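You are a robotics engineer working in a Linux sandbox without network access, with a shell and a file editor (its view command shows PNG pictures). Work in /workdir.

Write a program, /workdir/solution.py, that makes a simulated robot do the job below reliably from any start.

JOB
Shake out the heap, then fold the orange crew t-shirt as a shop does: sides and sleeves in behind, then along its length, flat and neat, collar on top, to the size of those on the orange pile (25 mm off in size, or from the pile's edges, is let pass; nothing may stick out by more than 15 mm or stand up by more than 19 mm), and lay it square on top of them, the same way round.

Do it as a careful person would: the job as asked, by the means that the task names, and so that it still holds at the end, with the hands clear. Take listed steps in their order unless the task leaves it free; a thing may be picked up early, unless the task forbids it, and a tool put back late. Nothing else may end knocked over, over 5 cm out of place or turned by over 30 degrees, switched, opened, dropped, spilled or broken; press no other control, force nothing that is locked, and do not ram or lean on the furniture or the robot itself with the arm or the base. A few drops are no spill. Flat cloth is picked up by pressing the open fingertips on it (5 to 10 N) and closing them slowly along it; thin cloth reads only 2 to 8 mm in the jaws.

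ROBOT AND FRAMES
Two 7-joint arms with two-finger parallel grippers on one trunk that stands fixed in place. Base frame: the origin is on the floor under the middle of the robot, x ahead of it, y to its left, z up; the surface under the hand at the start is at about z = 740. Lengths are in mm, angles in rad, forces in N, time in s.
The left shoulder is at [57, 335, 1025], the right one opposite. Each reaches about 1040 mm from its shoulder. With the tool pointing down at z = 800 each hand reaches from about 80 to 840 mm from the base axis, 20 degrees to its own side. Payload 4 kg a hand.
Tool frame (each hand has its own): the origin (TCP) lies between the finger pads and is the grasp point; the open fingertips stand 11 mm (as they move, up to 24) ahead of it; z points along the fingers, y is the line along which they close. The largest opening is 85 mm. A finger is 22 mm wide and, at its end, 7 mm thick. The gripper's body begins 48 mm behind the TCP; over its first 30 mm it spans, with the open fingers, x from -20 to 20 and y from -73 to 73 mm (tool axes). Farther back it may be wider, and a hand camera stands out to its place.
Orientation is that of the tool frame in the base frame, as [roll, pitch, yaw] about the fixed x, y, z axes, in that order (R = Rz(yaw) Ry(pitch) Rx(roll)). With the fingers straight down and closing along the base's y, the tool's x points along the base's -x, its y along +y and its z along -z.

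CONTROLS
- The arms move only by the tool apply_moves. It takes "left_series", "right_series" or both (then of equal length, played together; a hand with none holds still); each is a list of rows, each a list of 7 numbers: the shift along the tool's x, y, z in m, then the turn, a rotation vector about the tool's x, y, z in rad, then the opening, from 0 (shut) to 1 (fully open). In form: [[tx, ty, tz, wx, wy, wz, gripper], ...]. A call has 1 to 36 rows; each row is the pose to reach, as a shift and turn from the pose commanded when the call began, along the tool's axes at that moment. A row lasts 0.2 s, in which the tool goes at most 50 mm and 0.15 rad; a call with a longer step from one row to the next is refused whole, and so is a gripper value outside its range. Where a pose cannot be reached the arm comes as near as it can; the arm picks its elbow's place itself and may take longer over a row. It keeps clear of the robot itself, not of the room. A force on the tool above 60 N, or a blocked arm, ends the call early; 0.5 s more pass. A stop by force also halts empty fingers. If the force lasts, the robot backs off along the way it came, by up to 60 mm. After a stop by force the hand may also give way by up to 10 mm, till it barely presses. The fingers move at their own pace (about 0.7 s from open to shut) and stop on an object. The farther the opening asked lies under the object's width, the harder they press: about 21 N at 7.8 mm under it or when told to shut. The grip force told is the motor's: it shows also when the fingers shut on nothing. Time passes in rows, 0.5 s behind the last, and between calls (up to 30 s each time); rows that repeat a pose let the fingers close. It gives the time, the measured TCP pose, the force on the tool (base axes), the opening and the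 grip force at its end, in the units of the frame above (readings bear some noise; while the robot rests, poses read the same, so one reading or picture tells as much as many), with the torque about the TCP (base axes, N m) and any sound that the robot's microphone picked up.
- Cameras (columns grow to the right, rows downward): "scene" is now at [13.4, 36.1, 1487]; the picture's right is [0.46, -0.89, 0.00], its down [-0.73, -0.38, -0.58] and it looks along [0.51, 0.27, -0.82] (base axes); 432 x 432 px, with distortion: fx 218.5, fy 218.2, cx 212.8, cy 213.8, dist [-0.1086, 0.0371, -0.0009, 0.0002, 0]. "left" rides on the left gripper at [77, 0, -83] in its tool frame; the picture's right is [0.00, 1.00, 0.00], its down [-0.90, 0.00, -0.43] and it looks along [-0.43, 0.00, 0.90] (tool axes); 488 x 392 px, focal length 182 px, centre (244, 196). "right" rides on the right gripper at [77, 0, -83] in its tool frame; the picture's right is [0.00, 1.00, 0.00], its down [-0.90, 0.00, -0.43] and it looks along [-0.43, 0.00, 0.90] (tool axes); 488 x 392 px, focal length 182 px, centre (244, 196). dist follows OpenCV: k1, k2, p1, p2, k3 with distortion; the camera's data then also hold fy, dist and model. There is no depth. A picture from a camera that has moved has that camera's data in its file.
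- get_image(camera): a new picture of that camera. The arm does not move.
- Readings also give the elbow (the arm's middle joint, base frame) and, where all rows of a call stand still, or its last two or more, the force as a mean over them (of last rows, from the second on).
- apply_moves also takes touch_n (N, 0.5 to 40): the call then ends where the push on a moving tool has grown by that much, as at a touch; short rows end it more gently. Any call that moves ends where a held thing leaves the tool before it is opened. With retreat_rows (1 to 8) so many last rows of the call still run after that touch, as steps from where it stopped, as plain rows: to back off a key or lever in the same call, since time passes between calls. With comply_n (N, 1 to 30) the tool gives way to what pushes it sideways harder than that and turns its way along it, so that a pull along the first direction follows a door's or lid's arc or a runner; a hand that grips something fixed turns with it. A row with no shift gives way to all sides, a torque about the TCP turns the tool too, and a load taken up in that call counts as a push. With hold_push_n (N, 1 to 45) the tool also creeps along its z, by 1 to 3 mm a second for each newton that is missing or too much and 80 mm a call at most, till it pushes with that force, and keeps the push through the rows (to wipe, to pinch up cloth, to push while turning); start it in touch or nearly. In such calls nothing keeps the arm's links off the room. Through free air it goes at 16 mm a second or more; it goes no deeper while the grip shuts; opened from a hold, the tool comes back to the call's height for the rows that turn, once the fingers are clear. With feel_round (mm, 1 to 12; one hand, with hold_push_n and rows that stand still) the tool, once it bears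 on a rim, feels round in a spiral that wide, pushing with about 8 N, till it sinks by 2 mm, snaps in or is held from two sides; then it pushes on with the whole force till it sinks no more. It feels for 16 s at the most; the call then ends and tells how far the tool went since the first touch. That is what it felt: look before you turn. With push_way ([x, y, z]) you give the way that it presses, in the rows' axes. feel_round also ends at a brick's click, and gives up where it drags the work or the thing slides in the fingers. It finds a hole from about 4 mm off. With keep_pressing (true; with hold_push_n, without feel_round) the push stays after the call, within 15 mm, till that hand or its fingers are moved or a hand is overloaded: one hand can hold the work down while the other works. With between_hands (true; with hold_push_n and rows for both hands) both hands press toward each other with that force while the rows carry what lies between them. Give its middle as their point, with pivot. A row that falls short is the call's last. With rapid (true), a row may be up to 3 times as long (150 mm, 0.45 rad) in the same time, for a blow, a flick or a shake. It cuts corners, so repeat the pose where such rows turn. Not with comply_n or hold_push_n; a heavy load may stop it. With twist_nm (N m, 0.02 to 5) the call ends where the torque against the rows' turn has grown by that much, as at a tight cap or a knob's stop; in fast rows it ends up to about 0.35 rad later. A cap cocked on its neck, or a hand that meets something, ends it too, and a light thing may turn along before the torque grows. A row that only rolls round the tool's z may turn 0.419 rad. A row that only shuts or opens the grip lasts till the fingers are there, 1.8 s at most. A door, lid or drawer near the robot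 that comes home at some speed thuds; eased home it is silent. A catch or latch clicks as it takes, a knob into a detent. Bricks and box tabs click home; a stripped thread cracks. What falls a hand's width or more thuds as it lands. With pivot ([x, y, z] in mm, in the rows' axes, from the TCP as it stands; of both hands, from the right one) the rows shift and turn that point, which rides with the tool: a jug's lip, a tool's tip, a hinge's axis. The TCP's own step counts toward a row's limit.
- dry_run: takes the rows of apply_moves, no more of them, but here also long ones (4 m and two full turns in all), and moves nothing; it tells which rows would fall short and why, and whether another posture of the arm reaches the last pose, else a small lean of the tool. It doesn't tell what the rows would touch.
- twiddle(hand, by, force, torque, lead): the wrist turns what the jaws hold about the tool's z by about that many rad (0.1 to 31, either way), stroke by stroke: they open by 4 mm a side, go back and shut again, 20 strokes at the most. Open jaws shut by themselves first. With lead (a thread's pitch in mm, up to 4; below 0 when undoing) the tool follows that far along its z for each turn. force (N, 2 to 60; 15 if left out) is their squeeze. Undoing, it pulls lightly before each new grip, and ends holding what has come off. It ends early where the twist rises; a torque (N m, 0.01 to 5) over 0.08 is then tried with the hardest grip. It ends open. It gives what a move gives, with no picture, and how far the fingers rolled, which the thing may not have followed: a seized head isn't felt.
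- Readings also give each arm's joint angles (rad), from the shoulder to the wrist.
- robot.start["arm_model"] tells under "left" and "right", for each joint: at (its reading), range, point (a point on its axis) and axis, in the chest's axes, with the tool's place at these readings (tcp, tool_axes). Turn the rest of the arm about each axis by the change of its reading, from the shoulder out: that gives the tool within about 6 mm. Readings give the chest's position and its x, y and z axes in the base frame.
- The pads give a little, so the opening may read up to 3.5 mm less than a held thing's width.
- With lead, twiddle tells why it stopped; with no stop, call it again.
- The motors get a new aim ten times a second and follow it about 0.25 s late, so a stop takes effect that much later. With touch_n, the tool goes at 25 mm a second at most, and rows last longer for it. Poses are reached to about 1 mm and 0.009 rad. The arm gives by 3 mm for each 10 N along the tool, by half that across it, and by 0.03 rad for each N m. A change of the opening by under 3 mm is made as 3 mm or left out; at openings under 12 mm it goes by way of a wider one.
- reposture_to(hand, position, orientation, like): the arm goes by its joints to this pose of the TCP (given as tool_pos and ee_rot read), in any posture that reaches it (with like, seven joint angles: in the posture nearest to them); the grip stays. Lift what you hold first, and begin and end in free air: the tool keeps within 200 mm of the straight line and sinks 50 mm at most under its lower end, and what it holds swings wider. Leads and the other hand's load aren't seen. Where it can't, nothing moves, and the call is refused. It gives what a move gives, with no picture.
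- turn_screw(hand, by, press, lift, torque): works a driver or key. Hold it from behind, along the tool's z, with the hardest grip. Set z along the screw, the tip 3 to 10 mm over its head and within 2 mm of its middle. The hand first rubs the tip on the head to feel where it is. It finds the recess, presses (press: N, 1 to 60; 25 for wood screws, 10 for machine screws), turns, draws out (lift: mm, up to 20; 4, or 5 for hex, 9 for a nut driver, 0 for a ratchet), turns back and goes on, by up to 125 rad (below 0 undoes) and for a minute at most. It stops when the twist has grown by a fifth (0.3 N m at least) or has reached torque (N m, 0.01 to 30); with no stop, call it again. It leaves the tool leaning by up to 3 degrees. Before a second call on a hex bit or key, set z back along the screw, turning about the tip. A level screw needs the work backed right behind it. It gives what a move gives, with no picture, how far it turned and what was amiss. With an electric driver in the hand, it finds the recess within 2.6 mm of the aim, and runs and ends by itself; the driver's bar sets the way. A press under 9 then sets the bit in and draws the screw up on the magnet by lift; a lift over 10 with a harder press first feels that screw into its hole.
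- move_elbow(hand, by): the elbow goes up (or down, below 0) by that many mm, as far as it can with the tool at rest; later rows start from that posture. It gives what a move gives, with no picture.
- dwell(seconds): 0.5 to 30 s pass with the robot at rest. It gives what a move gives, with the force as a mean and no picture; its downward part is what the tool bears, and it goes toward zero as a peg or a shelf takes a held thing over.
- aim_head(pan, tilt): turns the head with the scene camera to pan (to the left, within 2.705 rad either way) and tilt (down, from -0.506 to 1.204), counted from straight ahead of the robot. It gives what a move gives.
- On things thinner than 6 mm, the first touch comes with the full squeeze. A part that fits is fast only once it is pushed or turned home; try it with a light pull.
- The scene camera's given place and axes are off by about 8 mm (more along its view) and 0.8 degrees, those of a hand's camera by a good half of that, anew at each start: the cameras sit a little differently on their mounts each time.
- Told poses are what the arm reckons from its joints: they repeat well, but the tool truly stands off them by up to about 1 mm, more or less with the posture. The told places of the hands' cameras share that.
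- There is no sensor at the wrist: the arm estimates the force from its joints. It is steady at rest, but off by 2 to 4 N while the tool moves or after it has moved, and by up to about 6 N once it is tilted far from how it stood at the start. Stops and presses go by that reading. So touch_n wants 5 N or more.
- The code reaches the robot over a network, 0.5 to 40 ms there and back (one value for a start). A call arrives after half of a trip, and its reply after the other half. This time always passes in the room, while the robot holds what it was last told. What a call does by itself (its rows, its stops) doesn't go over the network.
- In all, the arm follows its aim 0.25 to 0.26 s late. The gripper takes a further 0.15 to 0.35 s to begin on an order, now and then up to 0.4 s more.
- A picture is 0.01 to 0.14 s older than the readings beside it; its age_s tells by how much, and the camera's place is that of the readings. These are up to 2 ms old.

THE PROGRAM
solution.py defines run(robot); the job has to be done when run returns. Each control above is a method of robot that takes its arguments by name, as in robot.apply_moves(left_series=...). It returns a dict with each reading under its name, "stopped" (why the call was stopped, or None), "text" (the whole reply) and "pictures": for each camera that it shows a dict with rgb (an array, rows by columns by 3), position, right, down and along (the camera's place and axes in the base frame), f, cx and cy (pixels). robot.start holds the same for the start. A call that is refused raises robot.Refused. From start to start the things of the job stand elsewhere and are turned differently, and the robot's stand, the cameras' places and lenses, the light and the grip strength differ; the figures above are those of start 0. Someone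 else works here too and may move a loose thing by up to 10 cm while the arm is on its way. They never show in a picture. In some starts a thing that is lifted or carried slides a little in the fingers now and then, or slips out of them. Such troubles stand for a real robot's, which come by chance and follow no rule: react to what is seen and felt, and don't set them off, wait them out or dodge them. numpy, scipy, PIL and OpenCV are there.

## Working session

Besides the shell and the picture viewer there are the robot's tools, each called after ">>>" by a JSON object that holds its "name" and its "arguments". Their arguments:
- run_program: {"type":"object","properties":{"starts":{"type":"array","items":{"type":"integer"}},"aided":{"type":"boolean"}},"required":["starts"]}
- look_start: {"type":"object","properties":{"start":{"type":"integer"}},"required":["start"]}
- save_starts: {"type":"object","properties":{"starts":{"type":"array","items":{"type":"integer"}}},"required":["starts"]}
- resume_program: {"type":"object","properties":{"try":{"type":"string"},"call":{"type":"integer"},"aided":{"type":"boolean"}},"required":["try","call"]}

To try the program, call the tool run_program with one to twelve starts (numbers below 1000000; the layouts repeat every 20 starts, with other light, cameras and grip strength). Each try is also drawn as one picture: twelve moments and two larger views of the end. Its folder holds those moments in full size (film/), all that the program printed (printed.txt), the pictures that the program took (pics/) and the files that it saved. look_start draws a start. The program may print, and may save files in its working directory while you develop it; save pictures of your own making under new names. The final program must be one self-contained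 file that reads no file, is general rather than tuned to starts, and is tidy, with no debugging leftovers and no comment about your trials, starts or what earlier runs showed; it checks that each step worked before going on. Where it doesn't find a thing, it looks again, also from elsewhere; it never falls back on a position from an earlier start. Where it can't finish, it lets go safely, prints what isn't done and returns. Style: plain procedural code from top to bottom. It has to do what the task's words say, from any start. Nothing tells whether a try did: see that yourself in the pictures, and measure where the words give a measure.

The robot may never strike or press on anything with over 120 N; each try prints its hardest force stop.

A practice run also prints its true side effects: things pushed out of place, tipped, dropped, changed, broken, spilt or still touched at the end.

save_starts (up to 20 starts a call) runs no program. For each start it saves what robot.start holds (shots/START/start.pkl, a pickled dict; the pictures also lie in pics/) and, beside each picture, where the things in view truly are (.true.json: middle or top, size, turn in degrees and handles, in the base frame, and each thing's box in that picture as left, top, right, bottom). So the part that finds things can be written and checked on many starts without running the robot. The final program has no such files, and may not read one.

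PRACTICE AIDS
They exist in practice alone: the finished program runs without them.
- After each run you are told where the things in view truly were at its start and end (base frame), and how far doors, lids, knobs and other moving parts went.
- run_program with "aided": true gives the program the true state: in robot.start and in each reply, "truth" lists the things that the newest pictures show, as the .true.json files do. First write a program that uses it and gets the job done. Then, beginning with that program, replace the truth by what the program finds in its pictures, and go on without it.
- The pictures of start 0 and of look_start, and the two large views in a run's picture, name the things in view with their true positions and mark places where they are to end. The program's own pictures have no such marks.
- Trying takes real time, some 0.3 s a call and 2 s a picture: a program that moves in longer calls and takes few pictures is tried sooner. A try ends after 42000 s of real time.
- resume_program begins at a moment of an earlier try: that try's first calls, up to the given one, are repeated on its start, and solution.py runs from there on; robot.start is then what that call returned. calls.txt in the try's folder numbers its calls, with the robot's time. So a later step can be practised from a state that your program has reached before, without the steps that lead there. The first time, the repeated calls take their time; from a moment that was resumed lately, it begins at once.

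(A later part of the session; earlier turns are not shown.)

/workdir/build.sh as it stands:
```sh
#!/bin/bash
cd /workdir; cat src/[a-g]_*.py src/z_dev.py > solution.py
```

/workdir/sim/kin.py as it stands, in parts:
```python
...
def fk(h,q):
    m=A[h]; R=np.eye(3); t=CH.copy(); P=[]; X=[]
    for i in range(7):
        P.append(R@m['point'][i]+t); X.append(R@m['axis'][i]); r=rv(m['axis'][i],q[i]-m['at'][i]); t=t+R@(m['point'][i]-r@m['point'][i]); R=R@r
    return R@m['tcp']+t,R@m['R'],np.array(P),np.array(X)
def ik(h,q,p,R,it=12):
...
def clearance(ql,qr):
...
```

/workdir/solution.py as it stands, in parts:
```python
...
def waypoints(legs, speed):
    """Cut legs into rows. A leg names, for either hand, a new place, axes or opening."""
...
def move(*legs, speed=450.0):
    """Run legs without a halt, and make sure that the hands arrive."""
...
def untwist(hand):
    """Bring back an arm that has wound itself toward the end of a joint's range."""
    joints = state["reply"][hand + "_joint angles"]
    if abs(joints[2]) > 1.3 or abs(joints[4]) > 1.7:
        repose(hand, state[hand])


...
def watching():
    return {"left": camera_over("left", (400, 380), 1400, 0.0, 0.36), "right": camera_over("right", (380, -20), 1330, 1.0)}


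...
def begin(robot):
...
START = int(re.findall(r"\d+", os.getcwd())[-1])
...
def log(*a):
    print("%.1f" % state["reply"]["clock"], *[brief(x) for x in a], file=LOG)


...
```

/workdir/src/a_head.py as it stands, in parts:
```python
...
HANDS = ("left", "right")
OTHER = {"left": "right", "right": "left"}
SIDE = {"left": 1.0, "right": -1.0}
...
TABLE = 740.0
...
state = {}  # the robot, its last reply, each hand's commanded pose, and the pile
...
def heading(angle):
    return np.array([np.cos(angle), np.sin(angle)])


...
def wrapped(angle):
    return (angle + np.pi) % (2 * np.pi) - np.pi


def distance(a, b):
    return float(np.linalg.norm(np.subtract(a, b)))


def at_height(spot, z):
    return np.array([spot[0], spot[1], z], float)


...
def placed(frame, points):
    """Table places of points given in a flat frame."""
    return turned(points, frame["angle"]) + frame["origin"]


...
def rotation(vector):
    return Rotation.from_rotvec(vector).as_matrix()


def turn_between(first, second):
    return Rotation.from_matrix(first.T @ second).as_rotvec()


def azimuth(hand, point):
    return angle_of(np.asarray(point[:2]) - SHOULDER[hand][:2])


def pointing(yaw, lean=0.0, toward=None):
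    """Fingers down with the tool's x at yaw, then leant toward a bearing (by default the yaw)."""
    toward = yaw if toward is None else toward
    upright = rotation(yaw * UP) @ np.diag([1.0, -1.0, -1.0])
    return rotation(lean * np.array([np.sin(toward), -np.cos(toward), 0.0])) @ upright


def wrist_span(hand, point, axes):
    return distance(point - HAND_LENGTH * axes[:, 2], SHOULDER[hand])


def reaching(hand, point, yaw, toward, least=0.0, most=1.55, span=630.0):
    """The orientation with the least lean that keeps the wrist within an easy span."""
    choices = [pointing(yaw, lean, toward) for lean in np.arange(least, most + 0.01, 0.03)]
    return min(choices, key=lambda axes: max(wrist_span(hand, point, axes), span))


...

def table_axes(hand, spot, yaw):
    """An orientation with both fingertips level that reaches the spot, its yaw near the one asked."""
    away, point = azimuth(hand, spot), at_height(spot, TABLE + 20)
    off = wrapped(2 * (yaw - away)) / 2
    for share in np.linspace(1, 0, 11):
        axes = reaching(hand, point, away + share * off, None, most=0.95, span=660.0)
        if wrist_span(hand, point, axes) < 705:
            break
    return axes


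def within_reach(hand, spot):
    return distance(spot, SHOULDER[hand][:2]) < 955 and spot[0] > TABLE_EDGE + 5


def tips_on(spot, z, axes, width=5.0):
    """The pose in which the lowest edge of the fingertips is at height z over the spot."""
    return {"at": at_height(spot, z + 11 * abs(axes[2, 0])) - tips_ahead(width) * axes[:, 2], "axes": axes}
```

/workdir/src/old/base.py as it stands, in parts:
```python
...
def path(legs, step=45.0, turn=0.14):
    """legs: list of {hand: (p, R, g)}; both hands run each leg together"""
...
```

View /workdir/view/tp.png

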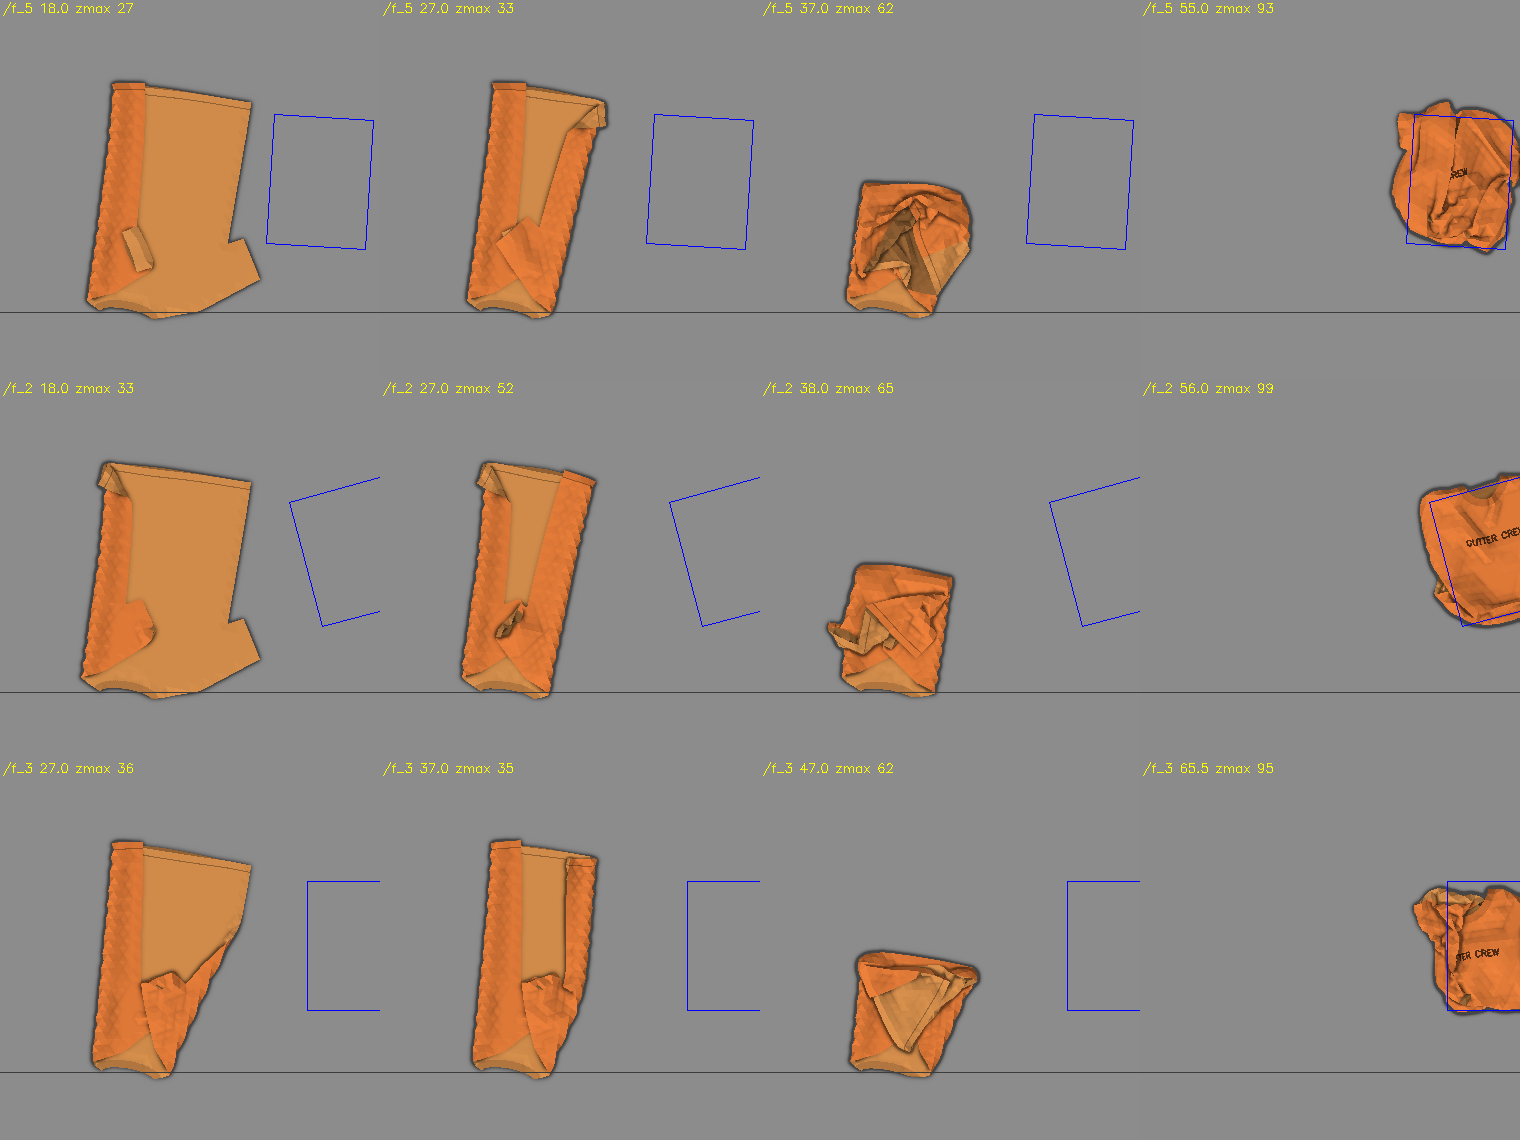

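```bash
cd /workdir; cat sim/kin.py; cat > /tmp/k2.py <<'E'
import sys,os; sys.path[:0]=['/workdir/sim','/workdir/tools']
import numpy as np, kin
g={}; exec(''.join(open('/workdir/src/'+f).read() for f in('a_head.py',)),g); globals().update(g)
def pose(hand,spot,z,least=0):
    away=azimuth(hand,spot); ax=reaching(hand,at_height(spot,z+20),away,None,least=least,most=1.1,span=660.)
    return tips_on(spot,z,ax)
for beta,y0 in((-.17,357),(0,300),(0,260),(0,220),(-.1,280),(.1,200)):
  fit=dict(angle=beta+np.pi/2,origin=np.array([240,y0])+672*heading(beta))
  for side,near,pt in((1,'right',(350,500)),(1,'right',(290,540)),(1,'right',(215,600)),(-1,'left',(350,500)),(-1,'right',(350,500))):
    far=OTHER[near]; out=[]
    for least in(0,.7):
      mc=1e9; err=0; q={}
      for ph in np.linspace(0,np.pi,7):
        for h,p in((near,pt),(far,(243,22))):
            r=p[0]-150; sp=placed(fit,[side*(150+r*np.cos(ph)),p[1]]); P=pose(h,sp,745+.7*r*np.sin(ph),least if h==near else 0)
            q[h]=kin.ik(h,q.get(h,np.array([-SIDE[h]*azimuth(h,sp),.3,0,1.3,0,1.1,0])),P['at'],P['axes'],60); err=max(err,np.linalg.norm(kin.fk(h,q[h])[0]-P['at']))
        c=kin.clearance(q['left'],q['right']); mc=min(mc,c['arms']); mm=c['mast']
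      out.append('clear %4.0f err %3.0f'%(mc,err))
    print(beta,y0,side,near,pt,placed(fit,[side*pt[0],pt[1]]).round(),placed(fit,[side*243,22]).round(),out)
E
python3 /tmp/k2.py
```

```text
import numpy as np, pickle
from scipy.spatial.transform import Rotation as Rot
M=pickle.load(open('/workdir/shots/0/start.pkl','rb'))['arm_model']; CH=np.array([0,0,1024.8])
A={h:{k:np.array(M[h][k],float) for k in M[h]} for h in M}
def rv(a,t):
    K=np.array([[0,-a[2],a[1]],[a[2],0,-a[0]],[-a[1],a[0],0]]); return np.eye(3)+np.sin(t)*K+(1-np.cos(t))*K@K
for h in A:
    A[h]['axis']/=np.linalg.norm(A[h]['axis'],axis=1)[:,None]; A[h]['R']=Rot.from_matrix(A[h]['tool_axes'].T).as_matrix()
def fk(h,q):
    m=A[h]; R=np.eye(3); t=CH.copy(); P=[]; X=[]
    for i in range(7):
        P.append(R@m['point'][i]+t); X.append(R@m['axis'][i]); r=rv(m['axis'][i],q[i]-m['at'][i]); t=t+R@(m['point'][i]-r@m['point'][i]); R=R@r
    return R@m['tcp']+t,R@m['R'],np.array(P),np.array(X)
def ik(h,q,p,R,it=12):
    q=q.copy(); lo,hi=A[h]['range'].T
    for k in range(it):
        tp,tR,P,X=fk(h,q); e=np.r_[(p-tp)/300,Rot.from_matrix(R@tR.T).as_rotvec()]
        if np.abs(e).max()<3e-4 and k: break
        J=np.vstack([np.cross(X,tp-P).T/300,X.T]); w=np.ones(7)
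        u=(q-(lo+hi)/2)/((hi-lo)/2); g=-0.02*u**7*(k==0); g[3]=0
        for _ in range(3):
            Jw=J*w; Ji=Jw.T@np.linalg.inv(Jw@Jw.T+1e-3*np.eye(6)); dq=w*(Ji@e+g-Ji@(Jw@g))
            bad=((q+dq>hi)|(q+dq<lo))&(w>0)&((q>hi-1e-6)|(q<lo+1e-6))
            if not bad.any(): break
            w[bad]=0
        q=np.clip(q+dq*min(1,0.3/(np.abs(dq).max()+1e-9)),lo,hi)
    return q
def caps(h,q):
    p,R,P,X=fk(h,q); z=R[:,2]; c=p+R@[65,0,-110.]
    return [(P[1],P[3],50.),(P[3],P[5],45.),(P[5],p-150*z,45.),(p-150*z,p-90*z,40.),(c-30*R[:,1],c+30*R[:,1],24.),(p-60*z-45*R[:,1],p-60*z+45*R[:,1],20.),(p-50*z,p+10*z,14.)]
def segd(a,b,c,d):
    t=np.linspace(0,1,15)[:,None]; P=a+t*(b-a); u=d-c; s=np.clip((P-c)@u/(u@u),0,1)[:,None]
    return np.linalg.norm(P-c-s*u,axis=1).min()
def clearance(ql,qr):
    L,R=caps('left',ql),caps('right',qr); o={}
    o['arms']=min(segd(a,b,c,d)-r-s for a,b,r in L for c,d,s in R)
    o['mast']=min(segd(a,b,np.array([-40,0,850.]),np.array([-20,0,1500.]))-r-60 for a,b,r in L+R)
    o['table']=min([min(a[2],b[2])-r-740 for K in (L,R) for a,b,r in K[1:6]])
    o['wall']=min([1045-max(a[0],b[0])-r for a,b,r in L+R])
    o['self']=min(segd(K[0][0],K[0][1],a,b)-r-50 for K in (L,R) for a,b,r in K[2:])
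    return o
-0.17 357 1 right (350, 500) [469. 673.] [922. 487.] ['clear   19 err  54', 'clear   36 err  55']
-0.17 357 1 right (290, 540) [419. 620.] [922. 487.] ['clear    5 err   0', 'clear   33 err   0']
-0.17 357 1 right (215, 600) [347. 557.] [922. 487.] ['clear   -5 err   0', 'clear   21 err   0']
-0.17 357 -1 left (350, 500) [350. -17.] [840.   8.] ['clear  108 err   0', 'clear  209 err  50']
-0.17 357 -1 right (350, 500) [350. -17.] [840.   8.] ['clear  -46 err   0', 'clear   58 err  14']
0 300 1 right (350, 500) [412. 650.] [890. 543.] ['clear   28 err  16', 'clear   30 err  17']
0 300 1 right (290, 540) [372. 590.] [890. 543.] ['clear   16 err   0', 'clear   28 err   0']
0 300 1 right (215, 600) [312. 515.] [890. 543.] ['clear   -8 err   0', 'clear   21 err   0']
0 300 -1 left (350, 500) [412. -50.] [890.  57.] ['clear   24 err   0', 'clear  128 err  55']
0 300 -1 right (350, 500) [412. -50.] [890.  57.] ['clear  -17 err   0', 'clear   89 err   0']
0 260 1 right (350, 500) [412. 610.] [890. 503.] ['clear   24 err   0', 'clear   37 err   0']
0 260 1 right (290, 540) [372. 550.] [890. 503.] ['clear    9 err   0', 'clear   32 err   0']
0 260 1 right (215, 600) [312. 475.] [890. 503.] ['clear  -14 err   0', 'clear   36 err   0']
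0 260 -1 left (350, 500) [412. -90.] [890.  17.] ['clear   14 err   0', 'clear  131 err  55']
0 260 -1 right (350, 500) [412. -90.] [890.  17.] ['clear  -20 err   0', 'clear  108 err  15']
0 220 1 right (350, 500) [412. 570.] [890. 463.] ['clear   21 err   0', 'clear   29 err   0']
0 220 1 right (290, 540) [372. 510.] [890. 463.] ['clear    7 err   0', 'clear   33 err   0']
0 220 1 right (215, 600) [312. 435.] [890. 463.] ['clear  -22 err   0', 'clear   60 err   0']
0 220 -1 left (350, 500) [ 412. -130.] [890. -23.] ['clear    5 err   0', 'clear  135 err  52']
0 220 -1 right (350, 500) [ 412. -130.] [890. -23.] ['clear  -21 err   0', 'clear  120 err  27']
-0.1 280 1 right (350, 500) [446. 611.] [911. 457.] ['clear   18 err   0', 'clear   27 err   0']
-0.1 280 1 right (290, 540) [400. 555.] [911. 457.] ['clear   -2 err   0', 'clear   37 err   0']
-0.1 280 1 right (215, 600) [333. 487.] [911. 457.] ['clear  -20 err   0', 'clear   26 err   0']
-0.1 280 -1 left (350, 500) [376. -85.] [862. -27.] ['clear   58 err   0', 'clear  188 err  53']
-0.1 280 -1 right (350, 500) [376. -85.] [862. -27.] ['clear  -39 err   0', 'clear   98 err  30']
0.1 200 1 right (350, 500) [376. 565.] [862. 507.] ['clear   28 err   0', 'clear   24 err   0']
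0.1 200 1 right (290, 540) [342. 502.] [862. 507.] ['clear   14 err   0', 'clear   38 err   0']
0.1 200 1 right (215, 600) [290. 421.] [862. 507.] ['clear  -16 err   0', 'clear   71 err   0']
0.1 200 -1 left (350, 500) [ 446. -131.] [911.  23.] ['clear  -43 err   0', 'clear   72 err  55']
0.1 200 -1 right (350, 500) [ 446. -131.] [911.  23.] ['clear  -11 err   0', 'clear  132 err  10']
```

```bash
cd /workdir; python3 - <<'E'
def sub(f,a,b,n=1):
    s=open(f).read(); assert a in s,(f,a); open(f,'w').write(s.replace(a,b,n))
s=open('src/a_head.py').read()
a=s.index('def table_axes'); b=s.index('def within_reach')
s=s[:a]+'''def table_axes(hand, spot, yaw, least=0.0):
    """An orientation with both fingertips level that reaches the spot, its yaw near the one asked."""
    away, point = azimuth(hand, spot), at_height(spot, TABLE + 20)
    off = wrapped(2 * (yaw - away)) / 2
    for share in np.linspace(1, 0, 11):
        axes = reaching(hand, point, away + share * off, None, least, 1.05, 660.0)
        if wrist_span(hand, point, axes) < 705:
            break
    return axes


'''+s[b:]
open('src/a_head.py','w').write(s)
E
cat > /tmp/air.py <<'E'

def series_of(rows):
    return {hand + "_series": [[*(state[hand]["axes"].T @ (p["at"] - state[hand]["at"]) / 1000).tolist(), *turn_between(state[hand]["axes"], p["axes"]).tolist(), 0.4] for p in poses] for hand, poses in rows.items()}

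def trial(name, starts, ends, axes, endaxes=None):
    log("TRIAL", name, starts, ends)
    endaxes = endaxes or axes
    try:
        move(watching(), {}, speed=650.0)
        for h in HANDS: untwist(h)
        move({h: {**tips_on(starts[h], TABLE + 130, axes[h]), "open": 36.0} for h in starts}, {}, speed=650.0)
        def arc(dz):
            legs = []
            for ph in np.linspace(0, np.pi, 9):
                sh = (1 - np.cos(ph)) / 2
                legs.append({h: tips_on(starts[h] + (ends[h] - starts[h]) * sh, TABLE + dz + 0.35 * distance(starts[h], ends[h]) * np.sin(ph), axes[h] @ rotation(sh * turn_between(axes[h], endaxes[h]))) for h in starts})
            return legs
        r = state["robot"].dry_run(**series_of(waypoints(arc(3), 700.0)))
        log("DRY", r["text"][:900].replace("\n", " / "))
        move(*arc(130), {}, speed=380.0)
        log("elbows", state["reply"]["left_elbow"], state["reply"]["right_elbow"])
    except Setback as e:
        log("SETBACK", e)

def run(robot):
    begin(robot)
    beta, y0 = [(-0.17, 357), (0, 300), (-0.08, 330), (0, 250)][START % 4]
    fit = dict(angle=beta + np.pi / 2, origin=np.array([240, y0]) + 672 * heading(beta))
    for side, near, pt, yaw in ((1, "right", (290, 540), None), (1, "right", (345, 502), None), (1, "right", (230, 588), None), (1, "right", (230, 588), 1.6), (-1, "left", (350, 500), -1.0)):
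        pts = {near: pt, OTHER[near]: (243, 22)}
        starts = {h: placed(fit, [side * pts[h][0], pts[h][1]]) for h in HANDS}
        ends = {h: placed(fit, [side * (300 - pts[h][0]), pts[h][1]]) for h in HANDS}
        axes = {h: table_axes(h, starts[h], yaw if yaw and h == near else azimuth(h, starts[h]), 0.6) for h in HANDS}
        far = OTHER[near]
        trial((side, pt), starts, ends, axes, {**axes, far: table_axes(far, ends[far], azimuth(far, ends[far]), 0.6)})
    for half in (115, 65):
        starts = {h: placed(fit, [SIDE[h] * half, 14]) for h in HANDS}
        ends = {h: placed(fit, [SIDE[h] * half, 570]) for h in HANDS}
        axes = {"left": table_axes("left", starts["left"], -0.35), "right": table_axes("right", starts["right"], 0.6)}
        trial(("hem", half), starts, ends, axes, {"left": pointing(-0.5, 0.2), "right": pointing(0.8, 0.5)})
E
./build.sh; cat /tmp/air.py >> solution.py
```

```text
(no output)
```

>>> {"name": "run_program", "arguments": {"starts": [100,101,102,103], "aided": true}}

```text
start 100: the program ran to its end; ended at 94 s after 33 calls; force stops 0; side effects: none; picture: runs/009_start100/film.png
truly, at the start (base frame, mm): orange crew t-shirt middle [446.0, 253.0, 784.0], its own corners (two of the hem, then the upper outer ends) [[353.0, 245.0, 743.0], [457.0, 271.0, 742.0], [366.0, 128.0, 752.0], [378.0, 312.0, 741.0]], the middle of its top edge [556.0, 221.0, 744.0], 12% lying open; folded crew t-shirt middle [588.0, -188.0, 769.0], turned -91.0 degrees; folded crew t-shirt middle [605.0, -186.0, 749.0], turned -94.0 degrees
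truly, at the end (base frame, mm): orange crew t-shirt middle [446.0, 253.0, 784.0], its own corners (two of the hem, then the upper outer ends) [[353.0, 245.0, 743.0], [457.0, 271.0, 742.0], [366.0, 128.0, 752.0], [378.0, 312.0, 741.0]], the middle of its top edge [556.0, 221.0, 744.0], 12% lying open

start 101: the program ran to its end; ended at 100 s after 37 calls; force stops 0; side effects: none; picture: runs/009_start101/film.png
truly, at the start (base frame, mm): orange crew t-shirt middle [447.0, 253.0, 784.0], its own corners (two of the hem, then the upper outer ends) [[353.0, 245.0, 743.0], [457.0, 271.0, 742.0], [366.0, 128.0, 752.0], [378.0, 312.0, 741.0]], the middle of its top edge [556.0, 221.0, 744.0], 12% lying open
truly, at the end (base frame, mm): orange crew t-shirt middle [447.0, 253.0, 784.0], its own corners (two of the hem, then the upper outer ends) [[353.0, 245.0, 743.0], [457.0, 271.0, 742.0], [367.0, 127.0, 752.0], [378.0, 312.0, 741.0]], the middle of its top edge [556.0, 221.0, 744.0], 12% lying open

start 102: the program ran to its end; ended at 111 s after 35 calls; force stops 0; side effects: none; picture: runs/009_start102/film.png
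truly, at the start (base frame, mm): orange crew t-shirt middle [447.0, 253.0, 784.0], its own corners (two of the hem, then the upper outer ends) [[353.0, 245.0, 743.0], [457.0, 271.0, 742.0], [366.0, 128.0, 752.0], [378.0, 312.0, 741.0]], the middle of its top edge [556.0, 221.0, 744.0], 12% lying open
truly, at the end (base frame, mm): orange crew t-shirt middle [447.0, 253.0, 784.0], its own corners (two of the hem, then the upper outer ends) [[353.0, 245.0, 743.0], [457.0, 271.0, 742.0], [366.0, 128.0, 752.0], [378.0, 312.0, 741.0]], the middle of its top edge [556.0, 221.0, 744.0], 12% lying open

start 103: the program ran to its end; ended at 103 s after 38 calls; force stops 0; side effects: none; picture: runs/009_start103/film.png
truly, at the start (base frame, mm): orange crew t-shirt middle [446.0, 253.0, 784.0], its own corners (two of the hem, then the upper outer ends) [[353.0, 245.0, 743.0], [457.0, 271.0, 742.0], [366.0, 128.0, 752.0], [378.0, 312.0, 741.0]], the middle of its top edge [556.0, 221.0, 744.0], 12% lying open
truly, at the end (base frame, mm): orange crew t-shirt middle [446.0, 253.0, 784.0], its own corners (two of the hem, then the upper outer ends) [[353.0, 245.0, 743.0], [457.0, 271.0, 742.0], [366.0, 128.0, 752.0], [378.0, 312.0, 741.0]], the middle of its top edge [556.0, 221.0, 744.0], 12% lying open
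```

```bash
cd /workdir; for i in 100 103; do cut -c1-420 runs/009_start$i/log.txt | sed 's/ F\[[^]]*\]//g' | grep -v "  pic"; cat runs/009_start$i/printed.txt | tail -5; done
```

```text
8.4 repose right [0.09,-0.09,-0.24,1.65,0.12,1.18,-0.36] [444,-230,1163]
16.5 repose left [0.04,-0.21,0.20,1.28,-0.01,1.71,0.15] [357,379,1296]
18.6   . find_pile<begin 2 | r [444,-230,1163] w85.1 lag1 q[0.1, -0.1, -0.2, 1.6, 0.1, 1.2, -0.4] 
18.6 pile {origin=[588,-182] angle=-0.02 size=[361,278] top=779}
18.6 TRIAL [1,[290,540]] {left=[922,487] right=[419,620]} {left=[890,303] right=[372,345]}
20.2   . trial<run 5 | l [357,380,1295] w85.1 lag0 q[0.0, -0.2, 0.2, 1.3, -0.0, 1.7, 0.2] | r [360,-50,1222] w85.1 lag1 q[0.3, -0.0, -0.3, 1.4, -0.2, 1.4, 0.4] 
23.9   . trial<run 7 | l [905,483,895] w36.3 lag1 q[-0.1, 1.0, 0.2, 1.0, -0.4, 0.3, 0.3] | r [412,600,892] w36.3 lag1 q[1.2, 1.4, -0.2, 0.3, 0.3, 0.4, -0.1] 
23.9 DRY every row is in reach
27.5   . trial<run 10 | l [877,304,896] w36.3 lag1 q[0.1, 1.0, 0.1, 1.0, -0.1, 0.6, 0.1] | r [364,325,892] w36.3 lag1 q[1.1, 0.8, 0.1, 1.8, 0.3, -0.6, -0.2] 
27.5 elbows [408,312,1261] [189,-59,1319]
27.5 TRIAL [1,[345,502]] {left=[922,487] right=[466,668]} {left=[890,303] right=[400,284]}
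30.9   . trial<run 7 | l [357,381,1295] w85.1 lag1 q[-0.0, -0.2, 0.1, 1.3, -0.0, 1.7, 0.2] | r [360,-50,1223] w85.1 lag1 q[-0.3, -0.0, -0.9, 1.4, -0.2, 1.4, 0.4] 
35.4   . trial<run 8 | l [906,483,895] w36.3 lag1 q[-0.1, 1.0, 0.1, 1.0, -0.3, 0.3, 0.2] | r [448,581,922] w36.7 lag75 q[1.1, 1.5, -0.7, 0.1, 0.7, 0.6, -0.1] 
36.3   . trial<run 3 | l [905,484,895] w36.3 lag1 q[-0.1, 1.0, 0.1, 1.0, -0.3, 0.3, 0.2] | r [449,582,923] w36.7 lag74 q[1.2, 1.5, -0.7, 0.0, 0.7, 0.6, -0.0] 
36.3 SETBACK a hand could not get to its place
36.3 TRIAL [1,[230,588]] {left=[922,487] right=[362,569]} {left=[890,303] right=[335,412]}
41.1   . trial<run 7 | l [357,380,1295] w85.1 lag1 q[-0.1, -0.2, 0.1, 1.3, -0.0, 1.7, 0.2] | r [362,-51,1221] w84.7 lag3 q[-0.3, -0.0, -0.9, 1.4, -0.2, 1.4, 0.4] 
44.6   . trial<run 7 | l [906,484,897] w36.1 lag2 q[-0.1, 1.0, 0.1, 1.0, -0.3, 0.3, 0.2] | r [355,549,891] w36.3 lag1 q[1.2, 1.2, -0.0, 0.9, 0.8, 0.0, -0.8] 
44.6 DRY every row is in reach
47.9   . trial<run 10 | l [877,304,897] w36.1 lag1 q[0.1, 1.0, 0.2, 1.0, -0.2, 0.6, 0.1] | r [328,391,890] w36.3 lag2 q[1.5, 0.9, 0.5, 1.7, 0.5, -0.5, -0.7] 
47.9 elbows [408,303,1260] [97,-1.90,1286]
47.9 TRIAL [1,[230,588]] {left=[922,487] right=[362,569]} {left=[890,303] right=[335,412]}
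52.5   . trial<run 7 | l [357,381,1296] w85.1 lag1 q[0.1, -0.2, 0.2, 1.3, 0.0, 1.7, 0.1] | r [361,-51,1222] w85.1 lag2 q[-0.9, 0.2, -1.8, 1.4, 0.1, 1.4, 0.2] 
58.0 repose right [0.64,-0.05,0.00,1.43,-0.15,1.37,0.36] [360,-50,1222]
60.9   . trial<run 7 | l [906,483,895] w36.1 lag1 q[-0.1, 1.0, 0.2, 1.0, -0.4, 0.3, 0.3] | r [358,548,891] w36.3 lag2 q[1.0, 1.2, -0.5, 0.9, -0.0, 0.1, 0.6] 
60.9 DRY every row is in reach
63.5   . trial<run 10 | l [877,303,897] w36.1 lag1 q[0.1, 1.0, 0.3, 1.0, -0.4, 0.6, 0.2] | r [331,390,892] w36.3 lag1 q[0.7, 1.0, -0.7, 1.6, 0.0, -0.3, 0.6] 
63.5 elbows [407,286,1259] [336,-109,1254]
63.5 TRIAL [-1,[350,500]] {left=[350,-17] right=[840,7.53]} {left=[418,377] right=[871,191]}
66.3   . trial<run 7 | l [357,381,1296] w85.1 lag1 q[0.3, -0.2, 0.3, 1.3, 0.1, 1.7, 0.1] | r [360,-51,1223] w85.1 lag1 q[0.3, -0.0, -0.3, 1.4, -0.2, 1.4, 0.4] 
69.6   . trial<run 6 | l [343,-4.40,896] w36.3 lag1 q[0.3, 0.3, -0.6, 2.4, -0.7, -0.1, 0.9] | r [825,1.70,895] w35.6 lag1 q[0.4, 1.0, 0.0, 1.0, -0.1, 0.5, 0.0] 
69.6 DRY every row is in reach
73.2   . trial<run 12 | l [411,390,896] w36.3 lag2 q[-0.5, 0.4, 0.3, 2.2, -0.9, 0.9, 2.4] | r [852,180,891] w35.6 lag1 q[0.6, 1.2, 0.0, 0.8, -0.0, 0.1, 0.0] 
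73.2 elbows [200,409,1414] [392,-124,1181]
73.2 TRIAL [hem,115] {left=[908,359] right=[869,132]} {left=[360,453] right=[321,226]}
77.2   . trial<run 6 | l [358,381,1295] w84.7 lag1 q[-0.8, -0.2, -0.3, 1.3, -0.2, 1.7, 0.4] | r [361,-50,1223] w85.1 lag0 q[0.2, -0.0, -0.4, 1.4, -0.2, 1.4, 0.4] 
80.5   . trial<run 7 | l [893,365,896] w36.3 lag1 q[-0.4, 1.1, -0.6, 1.0, 0.2, 0.5, 0.5] | r [852,121,892] w36.1 lag1 q[0.4, 1.1, -0.2, 1.0, -0.1, -0.0, 0.3] 
80.5 DRY every row is in reach
84.7   . trial<run 18 | l [356,456,896] w36.7 lag1 q[-1.1, 0.3, -0.6, 2.2, -0.0, 0.6, 1.0] | r [313,217,897] w36.1 lag1 q[1.4, 0.6, 0.3, 1.7, 0.1, 0.4, -0.5] 
84.7 elbows [100,425,1433] [99,-99,1375]
84.7 TRIAL [hem,65] {left=[900,310] right=[878,182]} {left=[352,404] right=[330,276]}
87.0   . trial<run 5 | l [357,381,1295] w85.1 lag1 q[-1.2, -0.2, -0.5, 1.3, -0.3, 1.8, 0.5] | r [361,-51,1224] w84.7 lag1 q[0.9, -0.1, 0.3, 1.4, -0.1, 1.4, 0.3] 
89.8   . trial<run 7 | l [885,316,896] w36.3 lag1 q[-0.4, 1.1, -0.7, 1.0, 0.6, 0.6, 0.2] | r [859,171,891] w35.6 lag1 q[0.6, 1.2, 0.1, 0.8, -0.8, 0.1, 0.7] 
89.8 DRY every row is in reach
94.0   . trial<run 18 | l [348,407,896] w36.3 lag1 q[-1.3, 0.3, -1.1, 2.3, 0.2, 0.6, 0.6] | r [321,267,897] w35.6 lag1 q[1.7, 0.7, 0.7, 1.6, -0.5, 0.5, -0.0] 
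94.0 elbows [79,444,1430] [38,-42,1331]
8.2 repose right [0.10,-0.09,-0.23,1.65,0.13,1.18,-0.36] [443,-230,1163]
16.9 repose left [0.09,-0.21,0.23,1.29,-0.00,1.71,0.14] [357,380,1296]
19.0   . find_pile<begin 2 | r [443,-230,1163] w85.2 lag1 q[0.1, -0.1, -0.2, 1.6, 0.1, 1.2, -0.4] 
20.1   . find_pile<begin 2 | r [418,-315,1162] w85.2 lag1 q[0.0, -0.2, -0.0, 1.7, 0.0, 1.2, -0.1] 
20.1 pile {origin=[611,-314] angle=-0.01 size=[373,289] top=779}
20.1 TRIAL [1,[290,540]] {left=[890,493] right=[372,540]} {left=[890,307] right=[372,260]}
21.9   . trial<run 5 | l [358,381,1295] w85.2 lag1 q[0.1, -0.2, 0.2, 1.3, 0.0, 1.7, 0.1] | r [361,-50,1223] w85.2 lag1 q[0.4, -0.0, -0.3, 1.4, -0.2, 1.4, 0.4] 
24.6   . trial<run 7 | l [876,491,896] w36.0 lag1 q[-0.1, 1.0, 0.2, 1.0, -0.4, 0.5, 0.2] | r [368,521,893] w36.4 lag3 q[1.2, 1.1, 0.0, 1.1, 0.3, -0.1, -0.3] 
24.6 DRY every row is in reach
27.1   . trial<run 10 | l [876,308,895] w36.0 lag1 q[0.1, 1.0, 0.2, 1.0, -0.3, 0.6, 0.2] | r [367,241,892] w36.4 lag2 q[1.0, 0.7, 0.0, 2.1, 0.3, -0.7, -0.2] 
27.1 elbows [407,296,1260] [214,-99,1341]
27.1 TRIAL [1,[345,502]] {left=[890,493] right=[410,595]} {left=[890,307] right=[410,205]}
31.5   . trial<run 7 | l [357,381,1295] w84.8 lag1 q[0.2, -0.2, 0.3, 1.3, 0.0, 1.7, 0.1] | r [360,-52,1223] w85.2 lag1 q[-0.9, 0.2, -1.8, 1.4, 0.1, 1.4, 0.1] 
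37.1 repose right [0.64,-0.05,0.00,1.43,-0.14,1.37,0.36] [360,-50,1223]
40.0   . trial<run 7 | l [876,492,895] w36.4 lag2 q[-0.1, 1.0, 0.3, 1.0, -0.4, 0.6, 0.3] | r [402,576,891] w36.4 lag1 q[1.2, 1.3, -0.0, 0.6, 0.1, 0.2, -0.1] 
40.0 DRY every row is in reach
43.3   . trial<run 10 | l [876,308,896] w36.4 lag1 q[0.1, 1.0, 0.1, 1.0, -0.2, 0.6, 0.1] | r [402,184,892] w36.4 lag1 q[0.5, 0.7, -0.4, 2.1, 0.3, -0.7, 0.2] 
43.3 elbows [407,305,1262] [305,-187,1336]
43.3 TRIAL [1,[230,588]] {left=[890,493] right=[324,480]} {left=[890,307] right=[324,320]}
46.4   . trial<run 7 | l [357,381,1295] w85.2 lag1 q[0.1, -0.2, 0.2, 1.3, -0.0, 1.7, 0.2] | r [360,-51,1223] w85.2 lag1 q[-0.9, 0.2, -1.8, 1.4, 0.1, 1.4, 0.2] 
52.0 repose right [0.81,-0.05,0.16,1.42,-0.13,1.37,0.35] [360,-51,1223]
56.0   . trial<run 7 | l [876,491,896] w36.0 lag1 q[-0.2, 1.0, -0.1, 1.0, 0.1, 0.5, -0.0] | r [321,466,896] w36.0 lag2 q[1.3, 1.0, 0.0, 1.0, -0.0, 0.4, 0.0] 
56.0 DRY every row is in reach
58.6   . trial<run 10 | l [876,308,895] w36.0 lag1 q[-0.0, 1.0, -0.1, 1.0, 0.1, 0.6, -0.1] | r [320,306,896] w36.0 lag2 q[1.1, 0.7, -0.1, 1.7, -0.0, 0.1, 0.1] 
58.6 elbows [408,340,1261] [192,-100,1352]
58.6 TRIAL [1,[230,588]] {left=[890,493] right=[324,480]} {left=[890,307] right=[324,320]}
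61.2   . trial<run 7 | l [357,380,1294] w84.8 lag1 q[-0.3, -0.2, -0.0, 1.3, -0.1, 1.7, 0.3] | r [360,-51,1223] w85.2 lag1 q[0.6, -0.0, -0.1, 1.4, -0.2, 1.4, 0.4] 
63.7   . trial<run 7 | l [875,491,895] w36.4 lag1 q[-0.2, 1.0, 0.0, 1.0, -0.0, 0.5, 0.0] | r [326,464,896] w36.0 lag2 q[1.0, 1.0, -0.4, 1.0, -0.1, 0.4, 0.6] 
63.7 DRY every row is in reach
66.3   . trial<run 10 | l [876,308,895] w36.4 lag2 q[0.0, 1.0, -0.0, 1.0, 0.0, 0.6, 0.0] | r [326,304,896] w36.0 lag2 q[0.6, 0.8, -0.6, 1.6, -0.1, 0.1, 0.8] 
66.3 elbows [408,330,1262] [312,-157,1314]
66.3 TRIAL [-1,[350,500]] {left=[412,-100] right=[890,7.00]} {left=[412,300] right=[890,193]}
68.8   . trial<run 7 | l [357,381,1294] w85.2 lag1 q[-0.2, -0.2, 0.0, 1.3, -0.1, 1.7, 0.2] | r [360,-50,1222] w85.2 lag1 q[0.4, -0.0, -0.2, 1.4, -0.2, 1.4, 0.4] 
71.8   . trial<run 6 | l [403,-86,894] w36.4 lag3 q[0.6, 0.5, -0.2, 2.1, 0.4, 0.0, -0.3] | r [872,-0.10,893] w36.0 lag1 q[0.4, 1.0, 0.0, 1.1, -0.2, 0.1, 0.1] 
71.8 DRY every row is in reach
75.6   . trial<run 12 | l [404,314,895] w36.4 lag3 q[-1.4, 0.7, -1.3, 2.3, 0.3, 0.4, 1.0] | r [873,182,892] w36.4 lag1 q[0.6, 1.2, 0.0, 0.7, -0.1, 0.2, 0.1] 
75.6 elbows [105,599,1346] [398,-119,1159]
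75.6 TRIAL [hem,115] {left=[898,365] right=[898,135]} {left=[342,365] right=[342,135]}
78.4   . trial<run 7 | l [357,380,1294] w85.2 lag1 q[-2.5, 0.2, -2.5, 1.3, 0.1, 1.7, 0.0] | r [360,-51,1223] w85.2 lag1 q[0.3, -0.0, -0.3, 1.4, -0.2, 1.4, 0.4] 
86.1 repose left [0.04,-0.21,0.20,1.29,-0.02,1.71,0.16] [357,380,1295]
89.0   . trial<run 7 | l [883,372,895] w35.5 lag2 q[-0.2, 1.0, 0.0, 1.0, -0.6, 0.6, 1.0] | r [881,123,893] w36.4 lag1 q[0.4, 1.2, -0.2, 0.8, -0.2, 0.1, 0.5] 
89.0 DRY every row is in reach
93.2   . trial<run 18 | l [337,368,896] w35.5 lag1 q[-0.2, 0.1, 0.1, 2.4, -0.3, 0.6, 1.0] | r [335,128,896] w36.4 lag1 q[1.3, 0.5, 0.3, 2.0, 0.1, 0.2, -0.4] 
93.2 elbows [94,341,1444] [111,-151,1402]
93.2 TRIAL [hem,65] {left=[898,315] right=[898,185]} {left=[342,315] right=[342,185]}
95.4   . trial<run 5 | l [357,379,1295] w85.2 lag1 q[-0.1, -0.2, 0.1, 1.3, -0.1, 1.7, 0.2] | r [360,-51,1222] w85.2 lag1 q[0.9, -0.1, 0.3, 1.4, -0.1, 1.4, 0.3] 
98.8   . trial<run 7 | l [884,322,895] w36.4 lag1 q[-0.1, 1.0, -0.1, 1.0, -0.3, 0.6, 0.7] | r [881,174,893] w36.4 lag1 q[0.6, 1.3, 0.3, 0.7, -0.7, 0.2, 0.5] 
98.8 DRY left hand would fall short: row 9 (row 9: joint 4 at its end (1 is at the shoulder); short by 20.0 mm and 0.0 rad; no clear posture reaches the last pose from here; it does with the tool turned by [-0.227, 0.122, -0.052] rad about the base axes)
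103.0   . trial<run 18 | l [337,318,896] w36.4 lag1 q[-0.2, 0.1, -0.1, 2.4, -0.2, 0.5, 0.7] | r [335,178,897] w36.4 lag2 q[1.6, 0.6, 0.6, 1.8, -0.4, 0.4, 0.0] 
103.0 elbows [86,340,1445] [68,-99,1377]
```

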